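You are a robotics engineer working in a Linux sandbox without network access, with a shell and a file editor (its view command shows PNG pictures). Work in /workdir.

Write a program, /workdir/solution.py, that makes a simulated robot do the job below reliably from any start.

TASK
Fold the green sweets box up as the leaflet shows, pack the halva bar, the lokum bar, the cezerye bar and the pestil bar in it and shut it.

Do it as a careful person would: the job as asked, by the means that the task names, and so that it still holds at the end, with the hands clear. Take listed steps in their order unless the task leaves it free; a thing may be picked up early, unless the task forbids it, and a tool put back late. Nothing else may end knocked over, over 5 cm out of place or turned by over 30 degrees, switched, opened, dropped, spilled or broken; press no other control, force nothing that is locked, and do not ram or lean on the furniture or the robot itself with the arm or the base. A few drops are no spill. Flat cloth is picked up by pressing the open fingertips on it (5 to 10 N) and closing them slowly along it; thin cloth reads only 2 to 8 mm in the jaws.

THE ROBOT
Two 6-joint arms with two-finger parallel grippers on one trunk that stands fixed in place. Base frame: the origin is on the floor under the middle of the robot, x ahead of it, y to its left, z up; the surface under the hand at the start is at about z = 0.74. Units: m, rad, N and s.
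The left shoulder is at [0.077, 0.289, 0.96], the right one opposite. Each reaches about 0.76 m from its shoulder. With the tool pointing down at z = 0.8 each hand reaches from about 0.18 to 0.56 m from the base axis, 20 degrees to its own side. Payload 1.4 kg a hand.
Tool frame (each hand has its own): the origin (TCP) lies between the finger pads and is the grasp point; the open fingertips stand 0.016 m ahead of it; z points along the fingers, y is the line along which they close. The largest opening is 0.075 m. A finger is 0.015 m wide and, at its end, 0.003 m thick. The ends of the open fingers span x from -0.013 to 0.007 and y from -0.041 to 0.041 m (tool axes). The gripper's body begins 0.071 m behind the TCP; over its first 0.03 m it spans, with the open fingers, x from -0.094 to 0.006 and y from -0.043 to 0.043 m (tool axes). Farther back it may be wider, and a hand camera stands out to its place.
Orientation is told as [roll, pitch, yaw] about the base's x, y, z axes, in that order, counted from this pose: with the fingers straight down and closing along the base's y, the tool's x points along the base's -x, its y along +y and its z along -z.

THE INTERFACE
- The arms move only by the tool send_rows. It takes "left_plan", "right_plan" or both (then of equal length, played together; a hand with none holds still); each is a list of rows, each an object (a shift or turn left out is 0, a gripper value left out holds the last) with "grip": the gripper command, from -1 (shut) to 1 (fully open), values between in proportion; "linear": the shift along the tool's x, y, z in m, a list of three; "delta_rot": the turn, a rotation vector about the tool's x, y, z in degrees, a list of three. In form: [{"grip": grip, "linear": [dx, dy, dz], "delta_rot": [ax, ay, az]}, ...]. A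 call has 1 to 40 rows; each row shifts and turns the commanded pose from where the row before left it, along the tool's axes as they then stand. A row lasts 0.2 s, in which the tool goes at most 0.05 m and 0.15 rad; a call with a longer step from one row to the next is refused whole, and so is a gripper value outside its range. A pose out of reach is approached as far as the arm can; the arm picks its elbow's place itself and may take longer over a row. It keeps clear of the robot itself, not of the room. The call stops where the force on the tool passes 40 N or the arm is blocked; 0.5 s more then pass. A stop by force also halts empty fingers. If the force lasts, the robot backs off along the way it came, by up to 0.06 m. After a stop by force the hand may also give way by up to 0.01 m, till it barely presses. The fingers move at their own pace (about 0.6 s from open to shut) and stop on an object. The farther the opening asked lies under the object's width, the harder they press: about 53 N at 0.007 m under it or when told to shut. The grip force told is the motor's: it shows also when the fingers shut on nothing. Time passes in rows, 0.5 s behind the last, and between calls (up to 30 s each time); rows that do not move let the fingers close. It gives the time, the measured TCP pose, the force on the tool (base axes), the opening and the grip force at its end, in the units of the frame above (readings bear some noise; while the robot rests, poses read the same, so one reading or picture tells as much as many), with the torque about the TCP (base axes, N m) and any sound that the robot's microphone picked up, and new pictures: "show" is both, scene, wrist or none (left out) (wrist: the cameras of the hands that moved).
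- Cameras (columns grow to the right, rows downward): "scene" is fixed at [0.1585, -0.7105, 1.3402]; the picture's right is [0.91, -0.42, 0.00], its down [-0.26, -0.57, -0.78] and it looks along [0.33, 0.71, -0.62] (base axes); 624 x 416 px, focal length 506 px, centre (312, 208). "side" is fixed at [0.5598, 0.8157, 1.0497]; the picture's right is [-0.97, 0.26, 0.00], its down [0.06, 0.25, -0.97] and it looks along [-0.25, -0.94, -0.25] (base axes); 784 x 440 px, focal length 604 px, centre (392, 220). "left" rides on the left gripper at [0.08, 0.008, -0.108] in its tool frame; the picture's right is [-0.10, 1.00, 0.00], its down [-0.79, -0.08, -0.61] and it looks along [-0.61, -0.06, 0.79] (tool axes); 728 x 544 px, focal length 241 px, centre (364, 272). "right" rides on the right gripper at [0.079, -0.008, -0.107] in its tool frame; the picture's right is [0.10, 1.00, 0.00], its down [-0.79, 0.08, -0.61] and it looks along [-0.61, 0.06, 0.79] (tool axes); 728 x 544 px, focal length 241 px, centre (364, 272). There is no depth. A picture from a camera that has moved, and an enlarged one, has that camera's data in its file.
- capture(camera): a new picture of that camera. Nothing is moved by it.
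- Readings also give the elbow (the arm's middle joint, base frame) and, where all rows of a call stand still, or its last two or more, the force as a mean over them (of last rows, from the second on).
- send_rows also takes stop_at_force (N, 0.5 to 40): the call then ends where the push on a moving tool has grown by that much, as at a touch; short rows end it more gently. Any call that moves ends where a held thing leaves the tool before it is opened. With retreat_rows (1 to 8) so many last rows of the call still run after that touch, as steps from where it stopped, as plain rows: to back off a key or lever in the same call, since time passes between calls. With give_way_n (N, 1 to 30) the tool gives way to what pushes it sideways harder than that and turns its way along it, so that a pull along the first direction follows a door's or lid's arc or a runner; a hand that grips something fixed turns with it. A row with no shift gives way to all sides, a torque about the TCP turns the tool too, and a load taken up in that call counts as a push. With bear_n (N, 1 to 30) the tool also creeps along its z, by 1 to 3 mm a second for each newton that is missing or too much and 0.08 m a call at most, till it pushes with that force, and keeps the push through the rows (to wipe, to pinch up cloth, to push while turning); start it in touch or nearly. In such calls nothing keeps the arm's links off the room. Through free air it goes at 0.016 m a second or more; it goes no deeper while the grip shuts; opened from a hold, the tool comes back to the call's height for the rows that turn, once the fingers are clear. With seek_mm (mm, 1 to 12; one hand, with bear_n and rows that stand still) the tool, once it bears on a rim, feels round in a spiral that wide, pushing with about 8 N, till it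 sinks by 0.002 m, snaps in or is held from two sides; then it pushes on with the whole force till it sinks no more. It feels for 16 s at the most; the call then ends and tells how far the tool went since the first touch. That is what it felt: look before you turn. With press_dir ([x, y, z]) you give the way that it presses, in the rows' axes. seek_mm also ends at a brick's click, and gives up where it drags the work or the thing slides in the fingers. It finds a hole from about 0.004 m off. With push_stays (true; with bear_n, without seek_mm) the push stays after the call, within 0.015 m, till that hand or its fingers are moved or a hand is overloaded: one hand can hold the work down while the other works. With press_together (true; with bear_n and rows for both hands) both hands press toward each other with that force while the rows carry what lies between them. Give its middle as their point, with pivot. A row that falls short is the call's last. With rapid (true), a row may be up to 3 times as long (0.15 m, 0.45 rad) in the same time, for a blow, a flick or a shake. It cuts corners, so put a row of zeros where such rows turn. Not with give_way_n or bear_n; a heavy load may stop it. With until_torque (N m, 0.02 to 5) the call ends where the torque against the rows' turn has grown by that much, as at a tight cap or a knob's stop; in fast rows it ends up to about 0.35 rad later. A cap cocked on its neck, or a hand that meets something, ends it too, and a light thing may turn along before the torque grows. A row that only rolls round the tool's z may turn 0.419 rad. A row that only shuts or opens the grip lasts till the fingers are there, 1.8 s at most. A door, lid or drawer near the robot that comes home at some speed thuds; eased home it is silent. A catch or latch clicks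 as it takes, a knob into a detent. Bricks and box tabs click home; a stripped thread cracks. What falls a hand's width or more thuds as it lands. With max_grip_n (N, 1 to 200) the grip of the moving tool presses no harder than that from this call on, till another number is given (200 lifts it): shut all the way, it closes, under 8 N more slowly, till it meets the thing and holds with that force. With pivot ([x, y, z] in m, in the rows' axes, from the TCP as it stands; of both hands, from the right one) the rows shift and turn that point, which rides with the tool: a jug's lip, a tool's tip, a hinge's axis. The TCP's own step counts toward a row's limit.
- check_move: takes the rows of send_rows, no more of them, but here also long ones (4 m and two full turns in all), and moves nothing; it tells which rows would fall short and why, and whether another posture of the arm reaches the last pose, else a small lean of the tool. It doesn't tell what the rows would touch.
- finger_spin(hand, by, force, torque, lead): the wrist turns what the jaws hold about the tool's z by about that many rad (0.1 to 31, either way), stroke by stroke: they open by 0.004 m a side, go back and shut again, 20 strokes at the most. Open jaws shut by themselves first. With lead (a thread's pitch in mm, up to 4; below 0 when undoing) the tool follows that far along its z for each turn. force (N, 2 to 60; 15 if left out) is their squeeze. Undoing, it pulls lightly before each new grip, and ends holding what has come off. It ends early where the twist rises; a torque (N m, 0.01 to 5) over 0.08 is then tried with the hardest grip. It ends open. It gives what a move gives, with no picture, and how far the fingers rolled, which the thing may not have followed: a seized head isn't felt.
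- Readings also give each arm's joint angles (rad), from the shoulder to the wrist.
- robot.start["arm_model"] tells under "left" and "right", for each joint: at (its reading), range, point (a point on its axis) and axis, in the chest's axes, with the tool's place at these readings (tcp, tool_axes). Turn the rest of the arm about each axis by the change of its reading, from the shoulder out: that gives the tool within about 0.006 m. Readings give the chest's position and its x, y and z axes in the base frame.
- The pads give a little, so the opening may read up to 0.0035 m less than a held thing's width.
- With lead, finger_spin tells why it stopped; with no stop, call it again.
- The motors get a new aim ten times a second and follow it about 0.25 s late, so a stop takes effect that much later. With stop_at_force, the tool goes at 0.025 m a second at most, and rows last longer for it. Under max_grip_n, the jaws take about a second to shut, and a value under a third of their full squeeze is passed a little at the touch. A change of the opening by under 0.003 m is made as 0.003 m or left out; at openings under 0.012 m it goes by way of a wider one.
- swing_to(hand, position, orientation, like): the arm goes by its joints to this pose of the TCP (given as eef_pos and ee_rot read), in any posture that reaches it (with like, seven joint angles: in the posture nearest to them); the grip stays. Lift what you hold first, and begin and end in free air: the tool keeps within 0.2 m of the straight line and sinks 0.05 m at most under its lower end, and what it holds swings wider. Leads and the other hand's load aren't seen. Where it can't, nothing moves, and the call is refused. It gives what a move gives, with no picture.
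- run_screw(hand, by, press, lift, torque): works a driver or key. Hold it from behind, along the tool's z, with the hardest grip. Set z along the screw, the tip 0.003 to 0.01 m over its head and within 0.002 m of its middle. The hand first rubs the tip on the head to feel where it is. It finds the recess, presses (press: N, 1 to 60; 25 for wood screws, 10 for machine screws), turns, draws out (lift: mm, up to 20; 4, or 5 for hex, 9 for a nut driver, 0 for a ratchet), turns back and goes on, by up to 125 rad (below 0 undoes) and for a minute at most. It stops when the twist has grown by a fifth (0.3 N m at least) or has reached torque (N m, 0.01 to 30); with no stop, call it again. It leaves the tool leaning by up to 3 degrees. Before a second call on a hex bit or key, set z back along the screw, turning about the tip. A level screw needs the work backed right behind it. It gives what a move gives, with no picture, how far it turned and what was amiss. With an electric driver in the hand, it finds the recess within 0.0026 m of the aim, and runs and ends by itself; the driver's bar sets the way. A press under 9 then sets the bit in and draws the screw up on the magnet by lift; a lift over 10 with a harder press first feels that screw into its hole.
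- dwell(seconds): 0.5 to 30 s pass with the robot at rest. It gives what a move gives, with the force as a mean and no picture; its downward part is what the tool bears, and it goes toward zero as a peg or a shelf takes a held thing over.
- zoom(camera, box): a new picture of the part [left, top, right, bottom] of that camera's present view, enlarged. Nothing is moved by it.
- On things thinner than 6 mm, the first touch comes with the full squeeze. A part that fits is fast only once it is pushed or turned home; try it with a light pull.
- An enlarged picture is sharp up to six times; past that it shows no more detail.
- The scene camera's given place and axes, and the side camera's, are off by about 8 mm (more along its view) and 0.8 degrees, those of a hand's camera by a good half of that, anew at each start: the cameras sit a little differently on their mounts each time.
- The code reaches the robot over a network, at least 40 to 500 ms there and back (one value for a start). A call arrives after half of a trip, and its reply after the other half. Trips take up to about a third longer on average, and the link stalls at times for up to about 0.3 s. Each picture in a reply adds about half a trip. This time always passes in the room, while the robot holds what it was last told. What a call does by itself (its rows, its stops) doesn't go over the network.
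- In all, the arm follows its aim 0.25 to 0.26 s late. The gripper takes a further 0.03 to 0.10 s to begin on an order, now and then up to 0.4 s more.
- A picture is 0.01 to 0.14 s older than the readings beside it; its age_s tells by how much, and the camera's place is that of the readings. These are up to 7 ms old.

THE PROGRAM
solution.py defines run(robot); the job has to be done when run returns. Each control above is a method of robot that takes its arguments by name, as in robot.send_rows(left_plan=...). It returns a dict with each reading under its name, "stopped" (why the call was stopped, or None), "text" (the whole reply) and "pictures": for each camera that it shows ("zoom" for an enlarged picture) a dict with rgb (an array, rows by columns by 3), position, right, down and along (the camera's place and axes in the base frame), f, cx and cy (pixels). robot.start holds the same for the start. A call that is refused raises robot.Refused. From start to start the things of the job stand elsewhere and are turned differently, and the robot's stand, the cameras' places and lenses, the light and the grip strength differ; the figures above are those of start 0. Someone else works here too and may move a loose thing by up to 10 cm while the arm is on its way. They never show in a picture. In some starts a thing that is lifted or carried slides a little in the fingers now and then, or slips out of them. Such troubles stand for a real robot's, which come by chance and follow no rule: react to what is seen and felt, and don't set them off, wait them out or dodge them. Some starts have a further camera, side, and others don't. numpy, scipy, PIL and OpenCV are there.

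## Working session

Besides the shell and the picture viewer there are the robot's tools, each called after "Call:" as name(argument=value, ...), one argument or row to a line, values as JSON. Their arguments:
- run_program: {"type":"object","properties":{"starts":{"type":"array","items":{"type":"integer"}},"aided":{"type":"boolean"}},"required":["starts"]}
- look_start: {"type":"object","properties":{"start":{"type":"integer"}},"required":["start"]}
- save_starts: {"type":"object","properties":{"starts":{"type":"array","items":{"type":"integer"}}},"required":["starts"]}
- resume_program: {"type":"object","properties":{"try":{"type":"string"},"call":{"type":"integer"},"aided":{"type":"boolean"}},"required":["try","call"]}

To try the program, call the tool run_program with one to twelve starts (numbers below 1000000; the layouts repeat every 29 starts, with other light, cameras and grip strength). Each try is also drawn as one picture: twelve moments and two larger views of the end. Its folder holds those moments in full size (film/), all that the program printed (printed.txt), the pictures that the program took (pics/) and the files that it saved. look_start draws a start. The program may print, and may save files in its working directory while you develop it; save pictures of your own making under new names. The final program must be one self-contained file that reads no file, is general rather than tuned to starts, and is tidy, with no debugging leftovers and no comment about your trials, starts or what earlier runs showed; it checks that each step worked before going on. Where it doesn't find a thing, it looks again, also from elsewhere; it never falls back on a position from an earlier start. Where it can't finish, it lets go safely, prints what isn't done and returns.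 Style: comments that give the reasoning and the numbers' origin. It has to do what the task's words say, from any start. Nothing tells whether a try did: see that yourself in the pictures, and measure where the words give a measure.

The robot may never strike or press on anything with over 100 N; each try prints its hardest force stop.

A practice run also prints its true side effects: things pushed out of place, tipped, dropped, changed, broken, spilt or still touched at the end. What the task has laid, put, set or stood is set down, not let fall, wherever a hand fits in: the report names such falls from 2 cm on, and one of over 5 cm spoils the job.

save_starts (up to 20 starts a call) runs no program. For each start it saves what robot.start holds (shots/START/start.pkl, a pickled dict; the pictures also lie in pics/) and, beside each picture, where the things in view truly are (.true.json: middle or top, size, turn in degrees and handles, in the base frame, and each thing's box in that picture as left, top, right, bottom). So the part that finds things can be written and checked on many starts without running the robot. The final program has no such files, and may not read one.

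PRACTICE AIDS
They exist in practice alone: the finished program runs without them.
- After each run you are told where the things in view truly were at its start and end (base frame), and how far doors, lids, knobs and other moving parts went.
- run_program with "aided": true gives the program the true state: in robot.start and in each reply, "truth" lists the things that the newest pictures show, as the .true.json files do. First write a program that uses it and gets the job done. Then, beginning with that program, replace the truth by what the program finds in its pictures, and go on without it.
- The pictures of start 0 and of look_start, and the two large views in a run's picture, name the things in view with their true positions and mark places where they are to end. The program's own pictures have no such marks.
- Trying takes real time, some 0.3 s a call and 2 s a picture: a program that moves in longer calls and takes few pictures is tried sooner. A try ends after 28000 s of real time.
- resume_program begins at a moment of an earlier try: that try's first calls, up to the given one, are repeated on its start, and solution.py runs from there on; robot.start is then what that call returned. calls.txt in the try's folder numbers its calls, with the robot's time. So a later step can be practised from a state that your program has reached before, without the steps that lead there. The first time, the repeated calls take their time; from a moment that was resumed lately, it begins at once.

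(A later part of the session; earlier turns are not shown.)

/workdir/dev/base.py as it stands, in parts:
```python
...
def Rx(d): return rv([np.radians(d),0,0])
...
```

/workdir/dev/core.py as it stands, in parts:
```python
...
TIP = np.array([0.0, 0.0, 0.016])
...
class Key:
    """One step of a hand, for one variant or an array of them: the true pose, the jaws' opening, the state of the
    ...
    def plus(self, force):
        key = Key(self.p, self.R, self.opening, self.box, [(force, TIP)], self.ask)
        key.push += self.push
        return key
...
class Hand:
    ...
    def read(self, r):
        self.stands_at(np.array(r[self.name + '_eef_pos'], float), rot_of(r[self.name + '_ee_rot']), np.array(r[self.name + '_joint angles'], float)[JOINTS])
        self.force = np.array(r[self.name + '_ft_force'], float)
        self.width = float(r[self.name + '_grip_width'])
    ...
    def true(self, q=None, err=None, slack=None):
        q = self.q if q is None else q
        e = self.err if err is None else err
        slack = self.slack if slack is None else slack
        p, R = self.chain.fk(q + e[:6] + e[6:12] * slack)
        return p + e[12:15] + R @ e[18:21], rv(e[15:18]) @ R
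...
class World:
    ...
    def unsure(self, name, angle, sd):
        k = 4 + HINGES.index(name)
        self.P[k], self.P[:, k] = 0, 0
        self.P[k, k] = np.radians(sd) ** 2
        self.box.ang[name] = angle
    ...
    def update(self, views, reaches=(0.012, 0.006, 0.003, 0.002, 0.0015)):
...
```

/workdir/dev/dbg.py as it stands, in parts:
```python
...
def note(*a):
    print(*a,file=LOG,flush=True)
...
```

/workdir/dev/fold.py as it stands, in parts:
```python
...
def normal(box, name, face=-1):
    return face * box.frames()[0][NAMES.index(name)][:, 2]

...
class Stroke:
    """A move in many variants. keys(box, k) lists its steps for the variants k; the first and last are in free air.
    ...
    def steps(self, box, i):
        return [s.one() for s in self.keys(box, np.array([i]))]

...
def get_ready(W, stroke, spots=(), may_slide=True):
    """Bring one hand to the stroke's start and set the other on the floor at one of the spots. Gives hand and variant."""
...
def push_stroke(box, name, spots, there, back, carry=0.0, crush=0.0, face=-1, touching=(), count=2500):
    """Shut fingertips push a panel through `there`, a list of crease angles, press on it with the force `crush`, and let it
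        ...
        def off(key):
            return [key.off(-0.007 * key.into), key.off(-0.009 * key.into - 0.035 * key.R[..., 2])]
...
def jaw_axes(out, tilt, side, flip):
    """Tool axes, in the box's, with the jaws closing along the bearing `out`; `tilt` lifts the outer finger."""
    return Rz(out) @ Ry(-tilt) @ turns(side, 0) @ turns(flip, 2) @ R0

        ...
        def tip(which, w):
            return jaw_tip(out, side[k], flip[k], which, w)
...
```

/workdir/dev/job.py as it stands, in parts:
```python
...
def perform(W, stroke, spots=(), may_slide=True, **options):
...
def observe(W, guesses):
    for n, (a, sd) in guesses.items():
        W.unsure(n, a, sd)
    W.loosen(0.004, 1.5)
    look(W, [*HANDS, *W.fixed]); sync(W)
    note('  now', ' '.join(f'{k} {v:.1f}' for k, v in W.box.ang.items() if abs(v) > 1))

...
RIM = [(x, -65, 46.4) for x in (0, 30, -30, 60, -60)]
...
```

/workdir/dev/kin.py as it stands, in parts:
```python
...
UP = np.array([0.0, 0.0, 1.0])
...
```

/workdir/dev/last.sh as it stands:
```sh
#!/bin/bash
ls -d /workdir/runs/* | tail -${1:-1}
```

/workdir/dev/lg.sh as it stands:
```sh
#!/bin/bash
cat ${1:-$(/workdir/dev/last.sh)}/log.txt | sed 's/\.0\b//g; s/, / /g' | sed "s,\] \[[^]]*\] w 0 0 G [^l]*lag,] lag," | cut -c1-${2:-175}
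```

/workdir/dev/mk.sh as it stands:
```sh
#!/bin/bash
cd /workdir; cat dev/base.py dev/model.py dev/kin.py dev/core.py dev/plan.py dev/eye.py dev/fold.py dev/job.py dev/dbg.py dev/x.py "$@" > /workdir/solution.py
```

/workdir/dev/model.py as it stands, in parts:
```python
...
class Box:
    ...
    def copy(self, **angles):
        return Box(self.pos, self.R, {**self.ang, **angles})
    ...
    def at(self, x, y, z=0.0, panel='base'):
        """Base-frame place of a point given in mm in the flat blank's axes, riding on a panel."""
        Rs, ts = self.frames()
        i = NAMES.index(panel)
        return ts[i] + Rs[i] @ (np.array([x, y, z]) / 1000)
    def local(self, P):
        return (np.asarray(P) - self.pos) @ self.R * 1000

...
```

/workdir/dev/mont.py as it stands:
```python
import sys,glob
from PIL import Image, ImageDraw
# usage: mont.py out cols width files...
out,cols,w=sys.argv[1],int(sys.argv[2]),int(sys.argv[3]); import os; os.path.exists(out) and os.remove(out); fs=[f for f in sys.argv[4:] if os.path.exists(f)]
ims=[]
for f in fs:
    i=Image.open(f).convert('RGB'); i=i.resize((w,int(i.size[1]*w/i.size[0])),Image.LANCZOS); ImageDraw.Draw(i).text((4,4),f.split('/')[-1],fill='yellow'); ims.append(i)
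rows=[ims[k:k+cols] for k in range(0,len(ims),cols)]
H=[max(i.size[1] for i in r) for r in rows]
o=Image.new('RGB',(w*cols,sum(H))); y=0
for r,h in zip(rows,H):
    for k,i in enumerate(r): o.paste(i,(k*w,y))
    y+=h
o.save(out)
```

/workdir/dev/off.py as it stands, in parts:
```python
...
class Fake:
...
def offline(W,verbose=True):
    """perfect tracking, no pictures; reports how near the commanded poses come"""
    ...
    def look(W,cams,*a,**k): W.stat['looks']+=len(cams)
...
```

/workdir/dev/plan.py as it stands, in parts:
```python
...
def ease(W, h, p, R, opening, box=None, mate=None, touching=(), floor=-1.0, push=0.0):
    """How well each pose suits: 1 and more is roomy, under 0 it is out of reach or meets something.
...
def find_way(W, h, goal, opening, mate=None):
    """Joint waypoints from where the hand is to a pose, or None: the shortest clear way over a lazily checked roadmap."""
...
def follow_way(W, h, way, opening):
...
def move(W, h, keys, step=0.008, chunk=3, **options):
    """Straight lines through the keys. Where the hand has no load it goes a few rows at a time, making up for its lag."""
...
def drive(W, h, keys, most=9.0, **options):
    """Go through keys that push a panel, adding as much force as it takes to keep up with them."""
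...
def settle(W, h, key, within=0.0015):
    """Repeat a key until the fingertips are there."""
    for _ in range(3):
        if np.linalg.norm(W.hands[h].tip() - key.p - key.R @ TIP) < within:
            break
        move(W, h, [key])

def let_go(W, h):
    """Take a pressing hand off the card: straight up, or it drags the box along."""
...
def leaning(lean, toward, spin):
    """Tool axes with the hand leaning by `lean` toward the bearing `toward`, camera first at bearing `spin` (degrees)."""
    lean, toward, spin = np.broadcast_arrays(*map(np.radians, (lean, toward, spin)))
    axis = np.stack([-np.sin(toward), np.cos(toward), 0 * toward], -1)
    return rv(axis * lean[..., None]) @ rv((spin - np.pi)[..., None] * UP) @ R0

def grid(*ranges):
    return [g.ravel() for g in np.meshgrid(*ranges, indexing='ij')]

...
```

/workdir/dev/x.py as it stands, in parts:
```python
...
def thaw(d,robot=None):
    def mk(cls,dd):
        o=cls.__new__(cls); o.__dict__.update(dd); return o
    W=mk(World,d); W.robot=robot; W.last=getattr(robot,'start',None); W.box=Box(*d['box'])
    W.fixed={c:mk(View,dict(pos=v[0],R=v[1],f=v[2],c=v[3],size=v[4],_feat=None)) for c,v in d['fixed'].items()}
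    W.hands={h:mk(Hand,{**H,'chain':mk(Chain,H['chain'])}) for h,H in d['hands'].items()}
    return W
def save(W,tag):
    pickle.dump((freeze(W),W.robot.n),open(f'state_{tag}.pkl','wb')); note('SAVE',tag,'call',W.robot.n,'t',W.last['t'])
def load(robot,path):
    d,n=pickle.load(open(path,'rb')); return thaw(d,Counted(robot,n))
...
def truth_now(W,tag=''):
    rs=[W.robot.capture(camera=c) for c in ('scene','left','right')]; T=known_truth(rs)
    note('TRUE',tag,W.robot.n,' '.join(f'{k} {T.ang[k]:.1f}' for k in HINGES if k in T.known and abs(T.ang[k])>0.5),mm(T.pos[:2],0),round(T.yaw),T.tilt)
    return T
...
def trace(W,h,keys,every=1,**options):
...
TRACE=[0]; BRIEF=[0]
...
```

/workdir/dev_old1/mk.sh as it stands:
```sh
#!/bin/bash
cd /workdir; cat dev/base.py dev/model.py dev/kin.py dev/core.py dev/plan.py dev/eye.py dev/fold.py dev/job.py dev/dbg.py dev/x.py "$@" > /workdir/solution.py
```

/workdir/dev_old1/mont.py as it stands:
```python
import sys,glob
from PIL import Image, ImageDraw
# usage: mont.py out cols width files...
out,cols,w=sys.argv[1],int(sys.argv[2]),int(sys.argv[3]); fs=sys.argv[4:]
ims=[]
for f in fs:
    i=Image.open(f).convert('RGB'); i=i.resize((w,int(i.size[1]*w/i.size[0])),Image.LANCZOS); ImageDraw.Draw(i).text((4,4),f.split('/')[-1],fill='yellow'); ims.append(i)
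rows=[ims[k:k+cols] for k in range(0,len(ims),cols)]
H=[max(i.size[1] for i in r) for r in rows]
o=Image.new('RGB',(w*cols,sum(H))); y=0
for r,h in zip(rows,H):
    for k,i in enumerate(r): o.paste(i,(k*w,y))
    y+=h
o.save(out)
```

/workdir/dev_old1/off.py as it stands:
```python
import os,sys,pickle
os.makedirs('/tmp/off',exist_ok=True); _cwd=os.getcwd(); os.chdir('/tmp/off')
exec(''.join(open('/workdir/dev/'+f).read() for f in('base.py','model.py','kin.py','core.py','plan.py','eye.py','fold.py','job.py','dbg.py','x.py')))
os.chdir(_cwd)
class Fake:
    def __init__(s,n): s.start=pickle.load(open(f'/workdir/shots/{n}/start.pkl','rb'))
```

View /workdir/runs/070_start20/film.png

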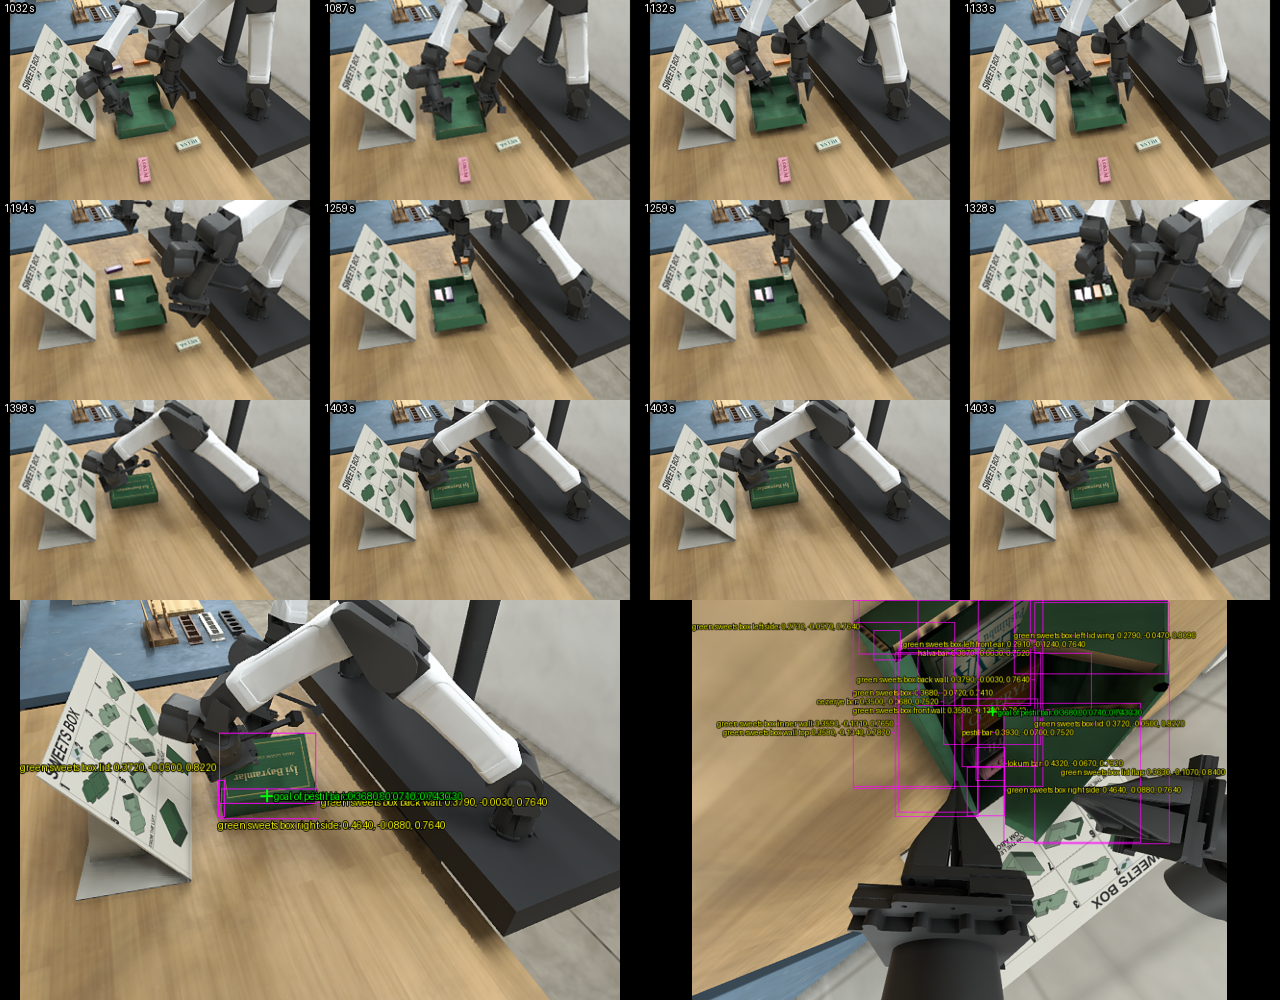

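```bash
cd /workdir/runs/070_start20; tail -75 calls.txt | cut -c1-220 | grep -v zoom | tail -32; ls film | head -20
```

```text
1142 1375.3 s send_rows
1144 1376.3 s send_rows
1146 1377.6 s send_rows
1148 1378.8 s send_rows
1150 1379.8 s send_rows
1152 1380.9 s send_rows
1154 1382.0 s send_rows
1156 1383.1 s send_rows
1158 1384.1 s send_rows
1160 1385.2 s send_rows
1162 1386.3 s send_rows
1164 1387.4 s send_rows
1166 1388.4 s send_rows
1168 1389.5 s send_rows
1170 1390.6 s send_rows
1172 1391.7 s send_rows
1174 1392.8 s send_rows
1176 1393.8 s send_rows
1178 1394.9 s send_rows
1180 1396.0 s send_rows
1182 1397.1 s send_rows
1184 1398.3 s send_rows
1186 1399.4 s send_rows
1188 1401.1 s send_rows
1189 1402.2 s send_rows
1191 1402.4 s capture
1192 1402.5 s capture
1193 1402.6 s capture
1194 1402.7 s capture
1195 1402.9 s capture
1196 1403.0 s capture
1197 1403.1 s capture
00_1032s.png
01_1087s.png
02_1132s.png
03_1133s.png
04_1194s.png
05_1259s.png
06_1259s.png
07_1328s.png
08_1398s.png
09_1403s.png
10_1403s.png
11_1403s.png
```

```bash
cd /workdir; ls *.png dev/*.png 2>/dev/null | head -40; ls runs | head -12; grep -l "" runs/00[1-6]*/calls.txt | while read f; do echo $f; grep zoom $f | head -8; done
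```

```text
003_start0
004_start0
005_start4
006_start20
007_start20
008_start20
009_start0
010_start0
011_start0
012_start0
013_start0
014_start0
runs/003_start0/calls.txt
1 0.1 s zoom
2 0.2 s zoom
3 0.3 s zoom
4 0.3 s zoom
5 0.4 s zoom
6 0.6 s zoom
7 0.6 s zoom
8 0.7 s zoom
runs/004_start0/calls.txt
4 5.0 s zoom
6 6.3 s zoom
8 9.5 s zoom
9 9.6 s zoom
11 10.8 s zoom
12 10.9 s zoom
13 11.0 s zoom
runs/005_start4/calls.txt
3 5.4 s zoom
4 5.5 s zoom
5 5.6 s zoom
6 5.7 s zoom
7 5.8 s zoom
8 5.8 s zoom
9 5.9 s zoom
10 6.0 s zoom
runs/006_start20/calls.txt
1 0.1 s zoom
2 0.4 s zoom
76 91.0 s zoom
```

```bash
cd /workdir; ls -la runs/004_start0/pics/*.png runs/005_start4/pics/*.png | awk '{print $5,$9}'; python3 dev/mont.py /tmp/m.png 4 400 runs/004_start0/pics/*zoom*.png runs/005_start4/pics/*zoom*.png
```

```text
531167 runs/004_start0/pics/000_left.png
585323 runs/004_start0/pics/000_right.png
366370 runs/004_start0/pics/000_scene.png
498804 runs/004_start0/pics/000_side.png
586536 runs/004_start0/pics/003_right.png
365026 runs/004_start0/pics/003_scene.png
478007 runs/004_start0/pics/004_zoom.png
585816 runs/004_start0/pics/005_right.png
477871 runs/004_start0/pics/006_zoom.png
477439 runs/004_start0/pics/008_zoom.png
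446245 runs/004_start0/pics/009_zoom.png
482645 runs/004_start0/pics/012_zoom.png
452387 runs/004_start0/pics/013_zoom.png
412922 runs/004_start0/pics/014_zoom.png
591451 runs/004_start0/pics/015_right.png
527910 runs/005_start4/pics/000_left.png
597106 runs/005_start4/pics/000_right.png
372390 runs/005_start4/pics/000_scene.png
460205 runs/005_start4/pics/000_side.png
333166 runs/005_start4/pics/004_zoom.png
274567 runs/005_start4/pics/005_zoom.png
267954 runs/005_start4/pics/006_zoom.png
274833 runs/005_start4/pics/007_zoom.png
282560 runs/005_start4/pics/008_zoom.png
276037 runs/005_start4/pics/009_zoom.png
282593 runs/005_start4/pics/010_zoom.png
429205 runs/005_start4/pics/011_zoom.png
```

View /tmp/m.png

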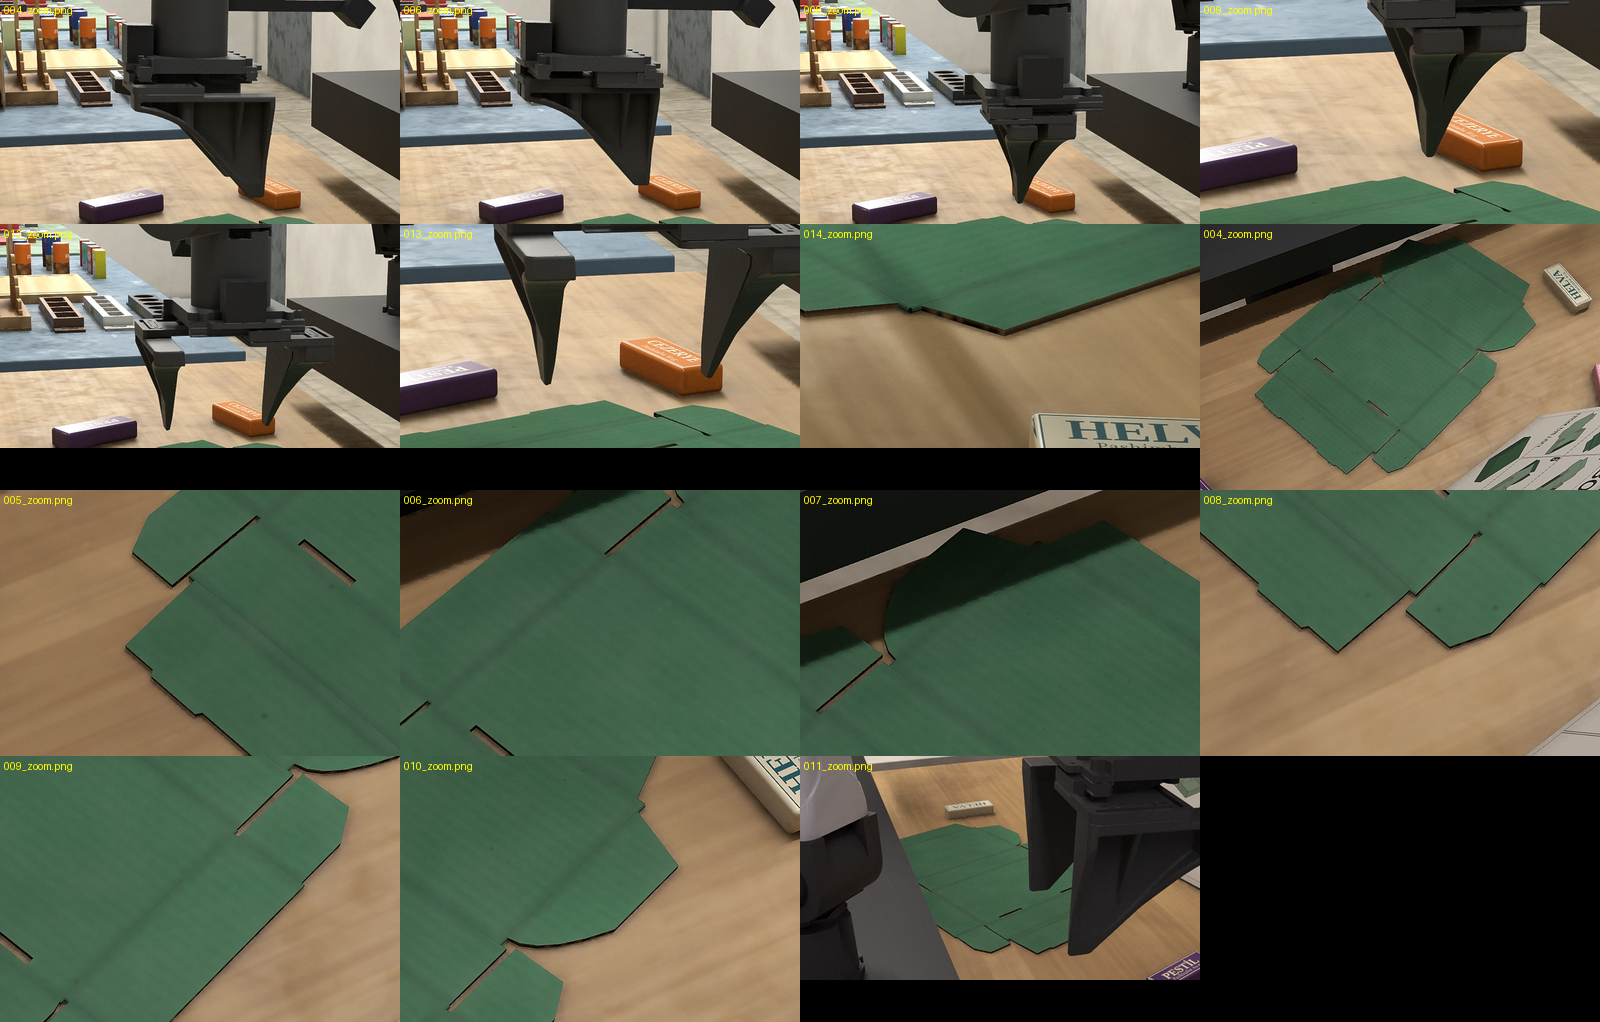

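```bash
cd /workdir; ls runs/003_start0/pics/*.png; python3 dev/mont.py /tmp/m.png 4 400 runs/003_start0/pics/*zoom*.png
```

```text
runs/003_start0/pics/000_left.png
runs/003_start0/pics/000_right.png
runs/003_start0/pics/000_scene.png
runs/003_start0/pics/000_side.png
runs/003_start0/pics/001_zoom.png
runs/003_start0/pics/002_zoom.png
runs/003_start0/pics/003_zoom.png
runs/003_start0/pics/004_zoom.png
runs/003_start0/pics/005_zoom.png
runs/003_start0/pics/006_zoom.png
runs/003_start0/pics/007_zoom.png
runs/003_start0/pics/008_zoom.png
runs/003_start0/pics/009_zoom.png
runs/003_start0/pics/010_zoom.png
runs/003_start0/pics/011_zoom.png
runs/003_start0/pics/012_zoom.png
```

View /tmp/m.png

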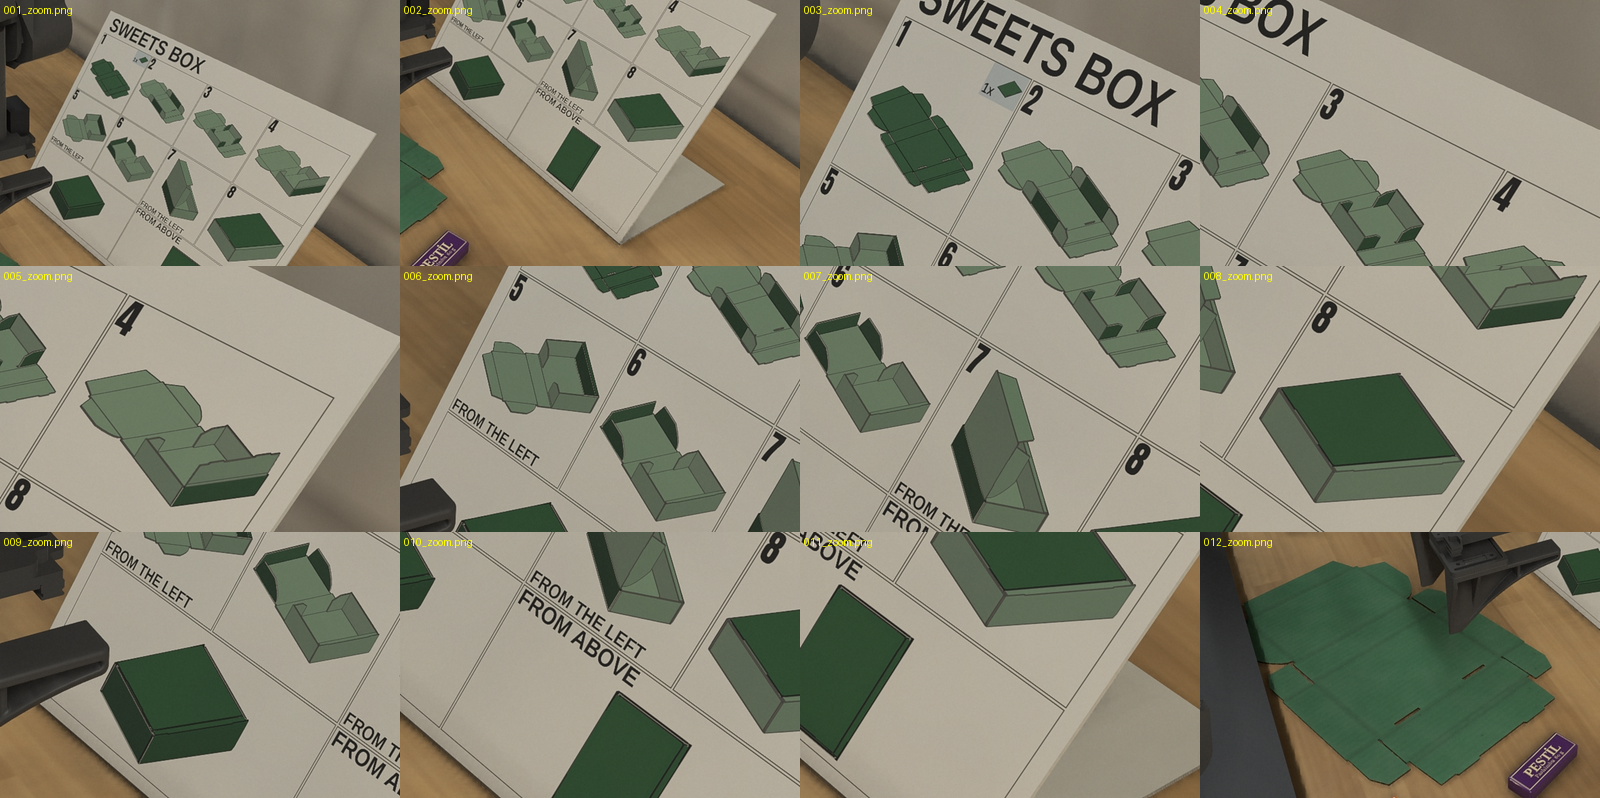

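```bash
cd /workdir/dev; cat > e44.py <<'E'
def unbend_stroke(box, to):
    x, side, flip = grid((0, -30, 30), np.arange(-40, 41, 10), (90, -90))
    def keys(box, k):
        def key(a, opening, lift=0.0):
            b = box.copy(flap=a)
            R = box.R @ Rx(a + box.ang['back'] + box.ang['lid'] - 90) @ jaw_axes(90, 0, side[k], flip[k])
            return Key(np.array([b.at(n, 252, 0, 'flap') for n in x[k]]) - R @ TIP - lift * R[..., 2], R, max(opening, 0.004), b, ask=opening)
        a = box.ang['flap']
        return ([key(a, 0.03, 0.045), key(a, 0.03)] + [key(a, 0)] * 5 + [key(u, 0) for u in (*np.linspace(a, to, 8)[1:], *np.linspace(to, a - 10, 5)[1:])]
                + [key(a - 10, 0.03), key(a - 10, 0.03), key(a - 10, 0.03, 0.045)])
    return Stroke(box, keys, 0.003 * np.abs(side), ('flap',))
def run2(robot):
    W=load(robot,'/workdir/runs/070_start20/state_packed.pkl') if not isinstance(robot,World) else robot
    BRIEF[0]='y'; W.unsure('lid',0,1)
    for to in (62,48,36,24):
        perform(W,unbend_stroke(W.box,to),(),False,max_grip_n=25); observe(W,{'flap':(92,8),'back':(12,5)}); truth_now(W,to)
        if W.box.ang['flap']<92.5: break
    save(W,'unbent')
    a = W.box.ang['back'] + W.box.ang['lid']
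    def state(total):
        back = min(total - np.interp(total,(a,60),(W.box.ang['lid'],10)), 91)
        return {'back': back, 'lid': total - back}
    perform(W, push_stroke(W.box, 'lid', [(x, 206) for x in (0, 25, -25)], [state(t) for t in np.arange(a, 150, 8)], [{'back':b,'lid':l} for b,l in ((80,45),(68,37),(56,29),(43,20))]), RIM,False)
    observe(W,{'back':(47,8),'lid':(25,8)}); truth_now(W); save(W,'creased')
E
cat > /tmp/t.py <<'E'
exec(open('/workdir/dev/off.py').read())
exec(open('/workdir/dev/e44.py').read())
W=offline(thaw(pickle.load(open('/workdir/runs/070_start20/state_packed.pkl','rb'))[0]))
t=time.time(); run2(W); print(W.stat,time.time()-t)
E
python3 /tmp/t.py | grep -v grip; ./mk.sh dev/e44.py
```

```text
READY left 25 1.13
  now front 89.3 top 89.6 inner 90.9 back 12.0 flap 92.0 side+ 89.7 fear+ 89.7 bear+ 80.8 wing+ 92.1 side- 89.0 fear- 88.9 bear- 80.5 wing- 89.7
READY left 1439 -0.79
  now front 89.3 top 89.6 inner 90.9 back 47.0 lid 25.0 flap 92.0 side+ 89.7 fear+ 89.7 bear+ 80.8 wing+ 92.1 side- 89.0 fear- 88.9 bear- 80.5 wing- 89.7
{'calls': 51, 'rows': 236, 'looks': 11, 'arm': np.float64(0.06832673219015019), 'trunk': np.float64(0.0837996458837647)} 5.586891412734985
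```

Call:
resume_program(
  try="070_start20",
  call=1091,
  aided=true,
)

```text
start 20: the program ran to its end; ended at 1406 s after 72 calls; force stops 0; side effects: gb box roll is still touched; picture: runs/071_start20/film.png
truly, at the start (base frame, m): green sweets box middle [0.354, -0.071, 0.741], turned 0.0 degrees; halva bar middle [0.273, 0.258, 0.749], turned -1.0 degrees; green sweets box inside top [0.354, -0.069, 0.743], turned 0.0 degrees; lokum bar middle [0.446, 0.293, 0.749], turned 77.0 degrees; cezerye bar middle [0.25, -0.302, 0.749], turned -4.0 degrees; pestil bar middle [0.401, -0.289, 0.749], turned -174.0 degrees; green sweets box inner wall middle [0.354, -0.212, 0.741], turned to 0.0 degrees (shut 90.0, open 0.0); green sweets box wall top middle [0.354, -0.186, 0.741], turned to -0.0 degrees (shut 90.0, open 0.0); green sweets box front wall middle [0.354, -0.16, 0.741], turned to -0.0 degrees (shut 90.0, open 0.0); green sweets box left front ear middle [0.235, -0.163, 0.741], turned to -0.0 degrees (shut 90.0, open 0.0); green sweets box left lid wing middle [0.245, 0.105, 0.741], turned to 0.0 degrees (shut 90.0, open 0.0); green sweets box left back ear middle [0.235, 0.018, 0.741], turned to 0.0 degrees (shut 90.0, open 0.0); green sweets box lid middle [0.354, 0.102, 0.741], turned to -0.0 degrees (shut 90.0, open 0.0); green sweets box back wall middle [0.354, 0.018, 0.741], turned to -0.0 degrees (shut 90.0, open 0.0); green sweets box right front ear middle [0.473, -0.163, 0.741], turned to -0.0 degrees (shut 90.0, open 0.0); green sweets box left side middle [0.235, -0.071, 0.741], turned to 0.0 degrees (shut 90.0, open 0.0)
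truly, at the end (base frame, m): green sweets box middle [0.371, -0.07, 0.741], turned -8.0 degrees; halva bar middle [0.31, -0.062, 0.752], turned -97.0 degrees; green sweets box inside top [0.371, -0.068, 0.743], turned -8.0 degrees; lokum bar middle [0.434, -0.064, 0.752], turned 85.0 degrees; cezerye bar middle [0.353, -0.065, 0.752], turned 81.0 degrees; pestil bar middle [0.395, -0.067, 0.752], turned -101.0 degrees; green sweets box wall top middle [0.362, -0.132, 0.787], turned to 87.8 degrees (shut 90.0, open 0.0); green sweets box front wall middle [0.361, -0.135, 0.764], turned to 90.6 degrees (shut 90.0, open 0.0); green sweets box inner wall middle [0.362, -0.128, 0.765], turned to 91.2 degrees (shut 90.0, open 0.0); green sweets box left front ear middle [0.294, -0.122, 0.764], turned to 90.7 degrees (shut 90.0, open 0.0); green sweets box lid flap middle [0.387, 0.047, 0.898], turned to 88.8 degrees (shut 90.0, open 0.0); green sweets box lid middle [0.387, 0.045, 0.834], turned to 23.5 degrees (shut 90.0, open 0.0); green sweets box left side middle [0.275, -0.056, 0.764], turned to 89.1 degrees (shut 90.0, open 0.0); green sweets box right side middle [0.467, -0.083, 0.764], turned to 89.1 degrees (shut 90.0, open 0.0); green sweets box right lid wing middle [0.475, 0.017, 0.841], turned to 92.1 degrees (shut 90.0, open 0.0); green sweets box left lid wing middle [0.294, 0.043, 0.841], turned to 90.1 degrees (shut 90.0, open 0.0)
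truly, parts that move: green sweets box inner wall turns from 90 (shut) to 0 (open) degrees: 0 at the start, 0 to 91.2 on the way, 91.2 at the end; green sweets box wall top turns from 90 (shut) to 0 (open) degrees: -0 at the start, -0 to 89.8 on the way, 87.8 at the end; green sweets box front wall turns from 90 (shut) to 0 (open) degrees: -0 at the start, -0 to 90.6 on the way, 90.6 at the end; green sweets box left front ear turns from 90 (shut) to 0 (open) degrees: -0 at the start, -0 to 90.9 on the way, 90.7 at the end; green sweets box left lid wing turns from 90 (shut) to 0 (open) degrees: 0 at the start, 0 to 91.4 on the way, 90.1 at the end; green sweets box left back ear turns from 90 (shut) to 0 (open) degrees: 0 at the start, 0 to 84.6 on the way, 80 at the end; green sweets box lid turns from 90 (shut) to 0 (open) degrees: -0 at the start, -0.7 to 52.2 on the way, 23.5 at the end; green sweets box back wall turns from 90 (shut) to 0 (open) degrees: -0 at the start, -0 to 90.6 on the way, 80.3 at the end
```

```bash
/workdir/dev/lg.sh
```

```text
READY left 25 1.13
look 1094 left (127 168) off [3 -0 2] -1 
look 1112 left right scene side (831 1262) off [3 -0 2] 0 flap 93/89
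  now front 89.3 top 89.6 inner 90.7 back 13.6 flap 88.8 side+ 89.7 fear+ 89.6 bear+ 80.8 wing+ 92.1 side- 89 fear- 88.9 bear- 80.5 wing- 89.1
TRUE 62 1118 front 89.3 top 87.9 back 15.1 flap 88.8 bear+ 80.4 wing+ 92.1 side- 89 bear- 80 wing- 90.1 [368 -73] -9 0
SAVE unbent call 1118 t 1346.9
READY left 1439 -0.74
look 1121 right (124 150) off [3 -0 2] 0 
look 1124 left (176 224) off [2 0 2] 0 
look 1157 left right scene side (413 704) off [4 -1 2] 0 
  now front 89.3 top 89.6 inner 90.8 back 47.9 lid 23.8 flap 88.3 side+ 89.7 fear+ 89.5 bear+ 80.8 wing+ 92 side- 89 fear- 88.9 bear- 80.5 wing- 89.1
TRUE  1163 front 90.6 top 87.8 inner 91.2 lid 23.5 flap 88.8 side+ 89.1 wing+ 92.1 side- 89.1 fear- 90.7 wing- 90.1 [371 -70] -8 0
SAVE creased call 1163 t 1405.3
```

```bash
cd /workdir/dev; cat > e45.py <<'E'
def run2(robot):
    W=load(robot,'/workdir/runs/071_start20/state_creased.pkl') if not isinstance(robot,World) else robot
    BRIEF[0]='y'
    a = W.box.ang['back'] + W.box.ang['lid']
    def state(total):
        back = np.interp(total,(a,110,145,163,172,180),(W.box.ang['back'],70,76,75,82,90))
        return {'back': back, 'lid': total - back}
    there=[state(t) for t in (*np.arange(a, 140, 8), *np.arange(140, 181, 4))]
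    st=push_stroke(W.box, 'lid', [(x, 170) for x in (0, 25, -25)], there, [state(180)], 0, 0)
    h,i=get_ready(W,st,RIM,False); look(W,[h]); ks=st.steps(W.box,i); note(ks[2].R[:,2],ks[-3].R[:,2],st.cost[i])
    move(W,h,ks[:2]); settle(W,h,ks[1]); drive(W,h,ks[2:-14])
    if W is robot: return
    TRACE[0]=1; drive(W,h,ks[-14:-3]); save(W,'down')
    f=-W.box.R[:,1]
    trace(W,h,[ks[-3].plus(a*f-b*UP) for a,b in ((0,2),(2,3),(3,5),(4,7),(5,10),(5,14),(2,6),(0,1))])
    trace(W,h,[ks[-3].off(z*UP) for z in (0.004,0.01,0.02,0.04)])
    truth_now(W)
E
cat > /tmp/t.py <<'E'
exec(open('/workdir/dev/off.py').read())
exec(open('/workdir/dev/e45.py').read())
W=offline(thaw(pickle.load(open('/workdir/runs/071_start20/state_creased.pkl','rb'))[0]))
t=time.time(); run2(W); print(W.stat,time.time()-t)
E
python3 /tmp/t.py | grep -v grip; ./mk.sh dev/e45.py
```

```text
READY left 1745 0.96
[-0.29371339 -0.54044521 -0.78844874] [-0.26809911 -0.35925363 -0.89390139] 0.08122122315785063
{'calls': 13, 'rows': 42, 'looks': 1, 'arm': np.float64(0.12490990176230683), 'trunk': np.float64(0.09280454573563822)} 5.158252000808716
```

Call:
resume_program(
  try="071_start20",
  call=1163,
  aided=true,
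)

```text
start 20: the program ran to its end; ended at 1462 s after 75 calls; force stops 0; side effects: gb box roll is still touched; gb box lid is still touched; picture: runs/072_start20/film.png
truly, at the start (base frame, m): green sweets box middle [0.354, -0.071, 0.741], turned 0.0 degrees; halva bar middle [0.273, 0.258, 0.749], turned -1.0 degrees; green sweets box inside top [0.354, -0.069, 0.743], turned 0.0 degrees; lokum bar middle [0.446, 0.293, 0.749], turned 77.0 degrees; cezerye bar middle [0.25, -0.302, 0.749], turned -4.0 degrees; pestil bar middle [0.401, -0.289, 0.749], turned -174.0 degrees; green sweets box inner wall middle [0.354, -0.212, 0.741], turned to 0.0 degrees (shut 90.0, open 0.0); green sweets box wall top middle [0.354, -0.186, 0.741], turned to -0.0 degrees (shut 90.0, open 0.0); green sweets box front wall middle [0.354, -0.16, 0.741], turned to -0.0 degrees (shut 90.0, open 0.0); green sweets box left front ear middle [0.235, -0.163, 0.741], turned to -0.0 degrees (shut 90.0, open 0.0); green sweets box left lid wing middle [0.245, 0.105, 0.741], turned to 0.0 degrees (shut 90.0, open 0.0); green sweets box left back ear middle [0.235, 0.018, 0.741], turned to 0.0 degrees (shut 90.0, open 0.0); green sweets box lid middle [0.354, 0.102, 0.741], turned to -0.0 degrees (shut 90.0, open 0.0); green sweets box back wall middle [0.354, 0.018, 0.741], turned to -0.0 degrees (shut 90.0, open 0.0); green sweets box right front ear middle [0.473, -0.163, 0.741], turned to -0.0 degrees (shut 90.0, open 0.0); green sweets box left side middle [0.235, -0.071, 0.741], turned to 0.0 degrees (shut 90.0, open 0.0)
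truly, at the end (base frame, m): green sweets box middle [0.371, -0.069, 0.741], turned -8.0 degrees; halva bar middle [0.31, -0.061, 0.752], turned -98.0 degrees; green sweets box inside top [0.371, -0.068, 0.743], turned -8.0 degrees; lokum bar middle [0.434, -0.064, 0.752], turned 85.0 degrees; cezerye bar middle [0.353, -0.065, 0.752], turned 81.0 degrees; pestil bar middle [0.395, -0.067, 0.752], turned -101.0 degrees; green sweets box wall top middle [0.362, -0.131, 0.787], turned to 87.8 degrees (shut 90.0, open 0.0); green sweets box lid middle [0.373, -0.054, 0.821], turned to 55.8 degrees (shut 90.0, open 0.0); green sweets box front wall middle [0.362, -0.135, 0.764], turned to 90.6 degrees (shut 90.0, open 0.0); green sweets box inner wall middle [0.363, -0.128, 0.765], turned to 91.2 degrees (shut 90.0, open 0.0); green sweets box lid flap middle [0.364, -0.115, 0.841], turned to 89.1 degrees (shut 90.0, open 0.0); green sweets box left front ear middle [0.294, -0.122, 0.764], turned to 90.3 degrees (shut 90.0, open 0.0); green sweets box back wall middle [0.38, -0.004, 0.764], turned to 90.0 degrees (shut 90.0, open 0.0); green sweets box right lid wing middle [0.462, -0.079, 0.809], turned to 92.1 degrees (shut 90.0, open 0.0); green sweets box left lid wing middle [0.28, -0.053, 0.809], turned to 90.1 degrees (shut 90.0, open 0.0); green sweets box right back ear middle [0.451, -0.017, 0.764], turned to 89.6 degrees (shut 90.0, open 0.0)
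truly, parts that move: green sweets box inner wall turns from 90 (shut) to 0 (open) degrees: 0 at the start, 0 to 91.2 on the way, 91.2 at the end; green sweets box wall top turns from 90 (shut) to 0 (open) degrees: -0 at the start, -0 to 87.9 on the way, 87.8 at the end; green sweets box front wall turns from 90 (shut) to 0 (open) degrees: -0 at the start, -0 to 90.6 on the way, 90.6 at the end; green sweets box left front ear turns from 90 (shut) to 0 (open) degrees: -0 at the start, -0 to 90.7 on the way, 90.3 at the end; green sweets box left lid wing turns from 90 (shut) to 0 (open) degrees: 0 at the start, 0 to 90.2 on the way, 90.1 at the end; green sweets box left back ear turns from 90 (shut) to 0 (open) degrees: 0 at the start, 0 to 85.9 on the way, 85.9 at the end; green sweets box lid turns from 90 (shut) to 0 (open) degrees: -0 at the start, -0.7 to 66.7 on the way, 55.8 at the end; green sweets box back wall turns from 90 (shut) to 0 (open) degrees: -0 at the start, -0 to 90.6 on the way, 90 at the end
```

```bash
/workdir/dev/lg.sh
```

```text
READY left 1745 0.96
look 1165 left (112 156) off [4 -1 2] 0 
[-0.29366406 -0.54047201 -0.78844874] [-0.26806632 -0.3592781  -0.89390139] 0.08122122315785063
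 s 0 [37 88] w0 lag [1 -2 -4] P [0 0 0] back 90 lid 40 [-4 1] 0
 s 1 [36 86] w0 lag [-0 -1 -3] P [0 -0 -1] back 90 lid 41 bear+ 90 [-4 1] 0
 s 2 [33 83] w0 lag [-1 -1 -4] P [-0 -0 -2] back 90 lid 46 bear+ 90 [-4 1] 0
 s 3 [29 79] w0 lag [-0 0 -3] P [-0 -1 -2] back 90 lid 51 bear+ 90 [-4 1] 0
 s 4 [27 75] w0 lag [-0 0 -2] P [-0 -1 -3] back 91 lid 56 bear+ 90 [-4 1] 0
 s 5 [25 73] w0 lag [-0 0 -3] P [-0 -1 -3] back 90 lid 60 bear+ 90 [-4 1] 0
 s 6 [23 68] w0 lag [-0 1 -1] P [-0 -1 -4] back 90 lid 67 bear+ 90 [-4 1] 0
 s 7 [23 67] w0 lag [0 -1 -5] P [-0 -0 -4] back 90 lid 67 bear+ 90 [-4 1] 0
 s 8 [22 67] w0 lag [-0 -0 -5] P [-0 -0 -5] back 90 lid 67 bear+ 90 [-4 1] 0
 s 9 [22 67] w0 lag [-1 0 -4] P [-1 -0 -6] back 91 lid 67 bear+ 90 [-4 1] 0
 s 10 [22 67] w0 lag [-1 -0 -4] P [-1 -0 -7] back 91 lid 67 bear+ 90 [-4 1] 0
 s 11 [22 66] w0 lag [-1 -0 -4] P [-1 -0 -8] back 91 lid 67 bear+ 90 [-4 1] 0
 s 12 [22 66] w0 lag [-1 -3 -7] P [-1 -0 -8] back 91 lid 67 bear+ 90 [-4 1] 0
 s 13 [21 66] w0 lag [-0 -6 -10] P [-1 -1 -9] back 91 lid 67 bear+ 90 [-4 1] 0
 s 14 [21 66] w0 lag [1 -10 -13] P [-1 -2 -9] back 91 lid 67 bear+ 90 [-4 1] 0
 s 15 [20 65] w0 lag [1 -13 -17] P [-1 -3 -9] back 91 lid 67 bear+ 90 [-4 1] 0
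SAVE down call 1211 t 1448.3
 s 16 [20 67] w0 lag [-1 -12 -18] P [0 0 -2] back 91 lid 67 bear+ 90 [-4 1] 0
 s 17 [20 67] w0 lag [-1 -12 -18] P [-0 -2 -3] back 91 lid 67 bear+ 90 [-4 1] 0
 s 18 [20 67] w0 lag [-1 -12 -18] P [-0 -3 -5] back 91 lid 67 bear+ 90 [-4 1] 0
 s 19 [20 66] w0 lag [-1 -12 -17] P [-0 -4 -7] back 91 lid 67 bear+ 90 [-4 1] 0
 s 20 [20 66] w0 lag [-0 -12 -17] P [-0 -5 -10] back 91 lid 67 bear+ 90 [-4 1] 0
 s 21 [20 65] w0 lag [-1 -12 -16] P [-0 -5 -14] back 91 lid 67 bear+ 90 [-4 1] 0
 s 22 [20 66] w0 lag [-1 -12 -18] P [-0 -2 -6] back 91 lid 67 bear+ 90 [-4 1] 0
 s 23 [20 68] w0 lag [-1 -12 -19] P [0 0 -1] back 91 lid 67 bear+ 90 [-4 0] 0
 s 24 [20 69] w0 lag [-2 -12 -17] P [0 0 0] back 91 lid 67 bear+ 90 [-4 0] 0
 s 25 [20 68] w0 lag [-1 -12 -9] P [0 0 0] back 91 lid 67 bear+ 90 [-4 0] 0
 s 26 [15 72] w0 lag [1 -7 -5] P [0 0 0] back 91 lid 66 bear+ 90 [-4 0] 0
 s 27 [8 90] w0 lag [3 -1 -1] P [0 0 0] back 90 lid 56 [-4 1] 0
TRUE  1238 front 90.6 top 87.8 inner 91.2 back 90 lid 55.8 flap 89.1 fear+ 90.3 bear+ 89.6 wing+ 92.1 fear- 90.3 wing- 90.1 [371 -69] -8 0
```

```bash
cd /workdir/dev; cat > e46.py <<'E'
def run2(robot):
    W=load(robot,'/workdir/runs/072_start20/state_down.pkl')
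    BRIEF[0]='y'; TRACE[0]=1; h,g='left','right'; H=W.hands[h]
    W.box.ang.update(back=90,lid=67); b=W.box
    p0,R=H.true(); t0=b.local(H.tip()); hinge=np.array([t0[0],66.6,45])
    def at(lid,f=2.0):
        k=Key(b.at(*(hinge+Rx(lid-67)@(t0-hinge+[0,0,1.5])))-R@TIP,R,0.0,b); k.into=-normal(b.copy(lid=lid),'lid'); return k
    H.aim=H.q
    trace(W,h,[at(a).plus(2*at(a).into) for a in (67,62,57)])
    W.box.ang['lid']=58; let_go(W,g)
    lean,toward,spin=grid((35,45,55),np.arange(-130,-49,20),np.arange(0,360,15))
    Q=b.R@leaning(lean,toward,spin); P=b.at(0,-66,64)-Q@TIP
    sc=ease(W,g,P,Q,0.0,touching=('flap',))-0.002*np.abs(toward+90); j=sc.argmax(); note(sc[j],lean[j],toward[j],spin[j]); Q=Q[j]
    def f(y,z): return Key(b.at(0,y,z)-Q@TIP,Q,0.0,b)
    way=find_way(W,g,(f(-80,64).p,Q),0.0); follow_way(W,g,way,0.0); settle(W,g,f(-72,62))
    drive(W,h,[at(a) for a in (62,66,69)])
    trace(W,g,[f(y,62).plus(1.5*b.R[:,1]) for y in (-66,-60,-56,-53)])
    drive(W,h,[at(a) for a in (72,75,78,80)]); save(W,'tucked')
    trace(W,g,[f(y,z) for y,z in ((-60,63),(-75,68),(-90,80))])
    drive(W,h,[at(a) for a in (83,86,88,90,92)])
    k=at(92); fw=-b.R[:,1]
    trace(W,h,[k.plus(a*fw-c*UP) for a,c in ((2,5),(4,9),(5,14),(2,6),(0,1))])
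    trace(W,h,[k.off(z*UP) for z in (0.005,0.012,0.025)])
    truth_now(W)
E
./mk.sh dev/e46.py
```

```text
(no output)
```

Call:
resume_program(
  try="072_start20",
  call=1211,
  aided=true,
)

```text
start 20: the program ran to its end; ended at 1506 s after 91 calls; force stops 0; side effects: gb box lid is still touched; picture: runs/073_start20/film.png
truly, at the start (base frame, m): green sweets box middle [0.354, -0.071, 0.741], turned 0.0 degrees; halva bar middle [0.273, 0.258, 0.749], turned -1.0 degrees; green sweets box inside top [0.354, -0.069, 0.743], turned 0.0 degrees; lokum bar middle [0.446, 0.293, 0.749], turned 77.0 degrees; cezerye bar middle [0.25, -0.302, 0.749], turned -4.0 degrees; pestil bar middle [0.401, -0.289, 0.749], turned -174.0 degrees; green sweets box inner wall middle [0.354, -0.212, 0.741], turned to 0.0 degrees (shut 90.0, open 0.0); green sweets box wall top middle [0.354, -0.186, 0.741], turned to -0.0 degrees (shut 90.0, open 0.0); green sweets box front wall middle [0.354, -0.16, 0.741], turned to -0.0 degrees (shut 90.0, open 0.0); green sweets box left front ear middle [0.235, -0.163, 0.741], turned to -0.0 degrees (shut 90.0, open 0.0); green sweets box left lid wing middle [0.245, 0.105, 0.741], turned to 0.0 degrees (shut 90.0, open 0.0); green sweets box left back ear middle [0.235, 0.018, 0.741], turned to 0.0 degrees (shut 90.0, open 0.0); green sweets box lid middle [0.354, 0.102, 0.741], turned to -0.0 degrees (shut 90.0, open 0.0); green sweets box back wall middle [0.354, 0.018, 0.741], turned to -0.0 degrees (shut 90.0, open 0.0); green sweets box right front ear middle [0.473, -0.163, 0.741], turned to -0.0 degrees (shut 90.0, open 0.0); green sweets box left side middle [0.235, -0.071, 0.741], turned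 to 0.0 degrees (shut 90.0, open 0.0)
truly, at the end (base frame, m): green sweets box middle [0.371, -0.07, 0.741], turned -8.0 degrees; halva bar middle [0.31, -0.062, 0.752], turned -98.0 degrees; lokum bar middle [0.434, -0.064, 0.752], turned 85.0 degrees; cezerye bar middle [0.353, -0.065, 0.752], turned 81.0 degrees; pestil bar middle [0.395, -0.067, 0.752], turned -101.0 degrees; green sweets box lid middle [0.373, -0.056, 0.809], turned to 73.8 degrees (shut 90.0, open 0.0); green sweets box lid flap middle [0.364, -0.116, 0.813], turned to 100.6 degrees (shut 90.0, open 0.0); green sweets box wall top middle [0.362, -0.133, 0.787], turned to 87.8 degrees (shut 90.0, open 0.0); green sweets box back wall middle [0.381, -0.002, 0.764], turned to 84.7 degrees (shut 90.0, open 0.0); green sweets box front wall middle [0.361, -0.136, 0.764], turned to 89.3 degrees (shut 90.0, open 0.0); green sweets box inner wall middle [0.362, -0.129, 0.765], turned to 91.3 degrees (shut 90.0, open 0.0); green sweets box right lid wing middle [0.462, -0.078, 0.794], turned to 92.1 degrees (shut 90.0, open 0.0); green sweets box left lid wing middle [0.28, -0.052, 0.794], turned to 90.1 degrees (shut 90.0, open 0.0); green sweets box left back ear middle [0.309, 0.003, 0.764], turned to 89.2 degrees (shut 90.0, open 0.0); green sweets box right side middle [0.467, -0.083, 0.764], turned to 89.6 degrees (shut 90.0, open 0.0); green sweets box left side middle [0.275, -0.056, 0.764], turned to 89.6 degrees (shut 90.0, open 0.0)
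truly, parts that move: green sweets box inner wall turns from 90 (shut) to 0 (open) degrees: 0 at the start, 0 to 91.3 on the way, 91.3 at the end; green sweets box wall top turns from 90 (shut) to 0 (open) degrees: -0 at the start, -0 to 87.8 on the way, 87.8 at the end; green sweets box front wall turns from 90 (shut) to 0 (open) degrees: -0 at the start, -0 to 90.6 on the way, 89.3 at the end; green sweets box left front ear turns from 90 (shut) to 0 (open) degrees: -0 at the start, -0 to 90.7 on the way, 89.6 at the end; green sweets box left lid wing turns from 90 (shut) to 0 (open) degrees: 0 at the start, 0 to 90.1 on the way, 90.1 at the end; green sweets box left back ear turns from 90 (shut) to 0 (open) degrees: 0 at the start, 0 to 91.5 on the way, 89.2 at the end; green sweets box lid turns from 90 (shut) to 0 (open) degrees: -0 at the start, -0 to 94.3 on the way, 73.8 at the end; green sweets box back wall turns from 90 (shut) to 0 (open) degrees: -0 at the start, -0 to 90.7 on the way, 84.7 at the end
```

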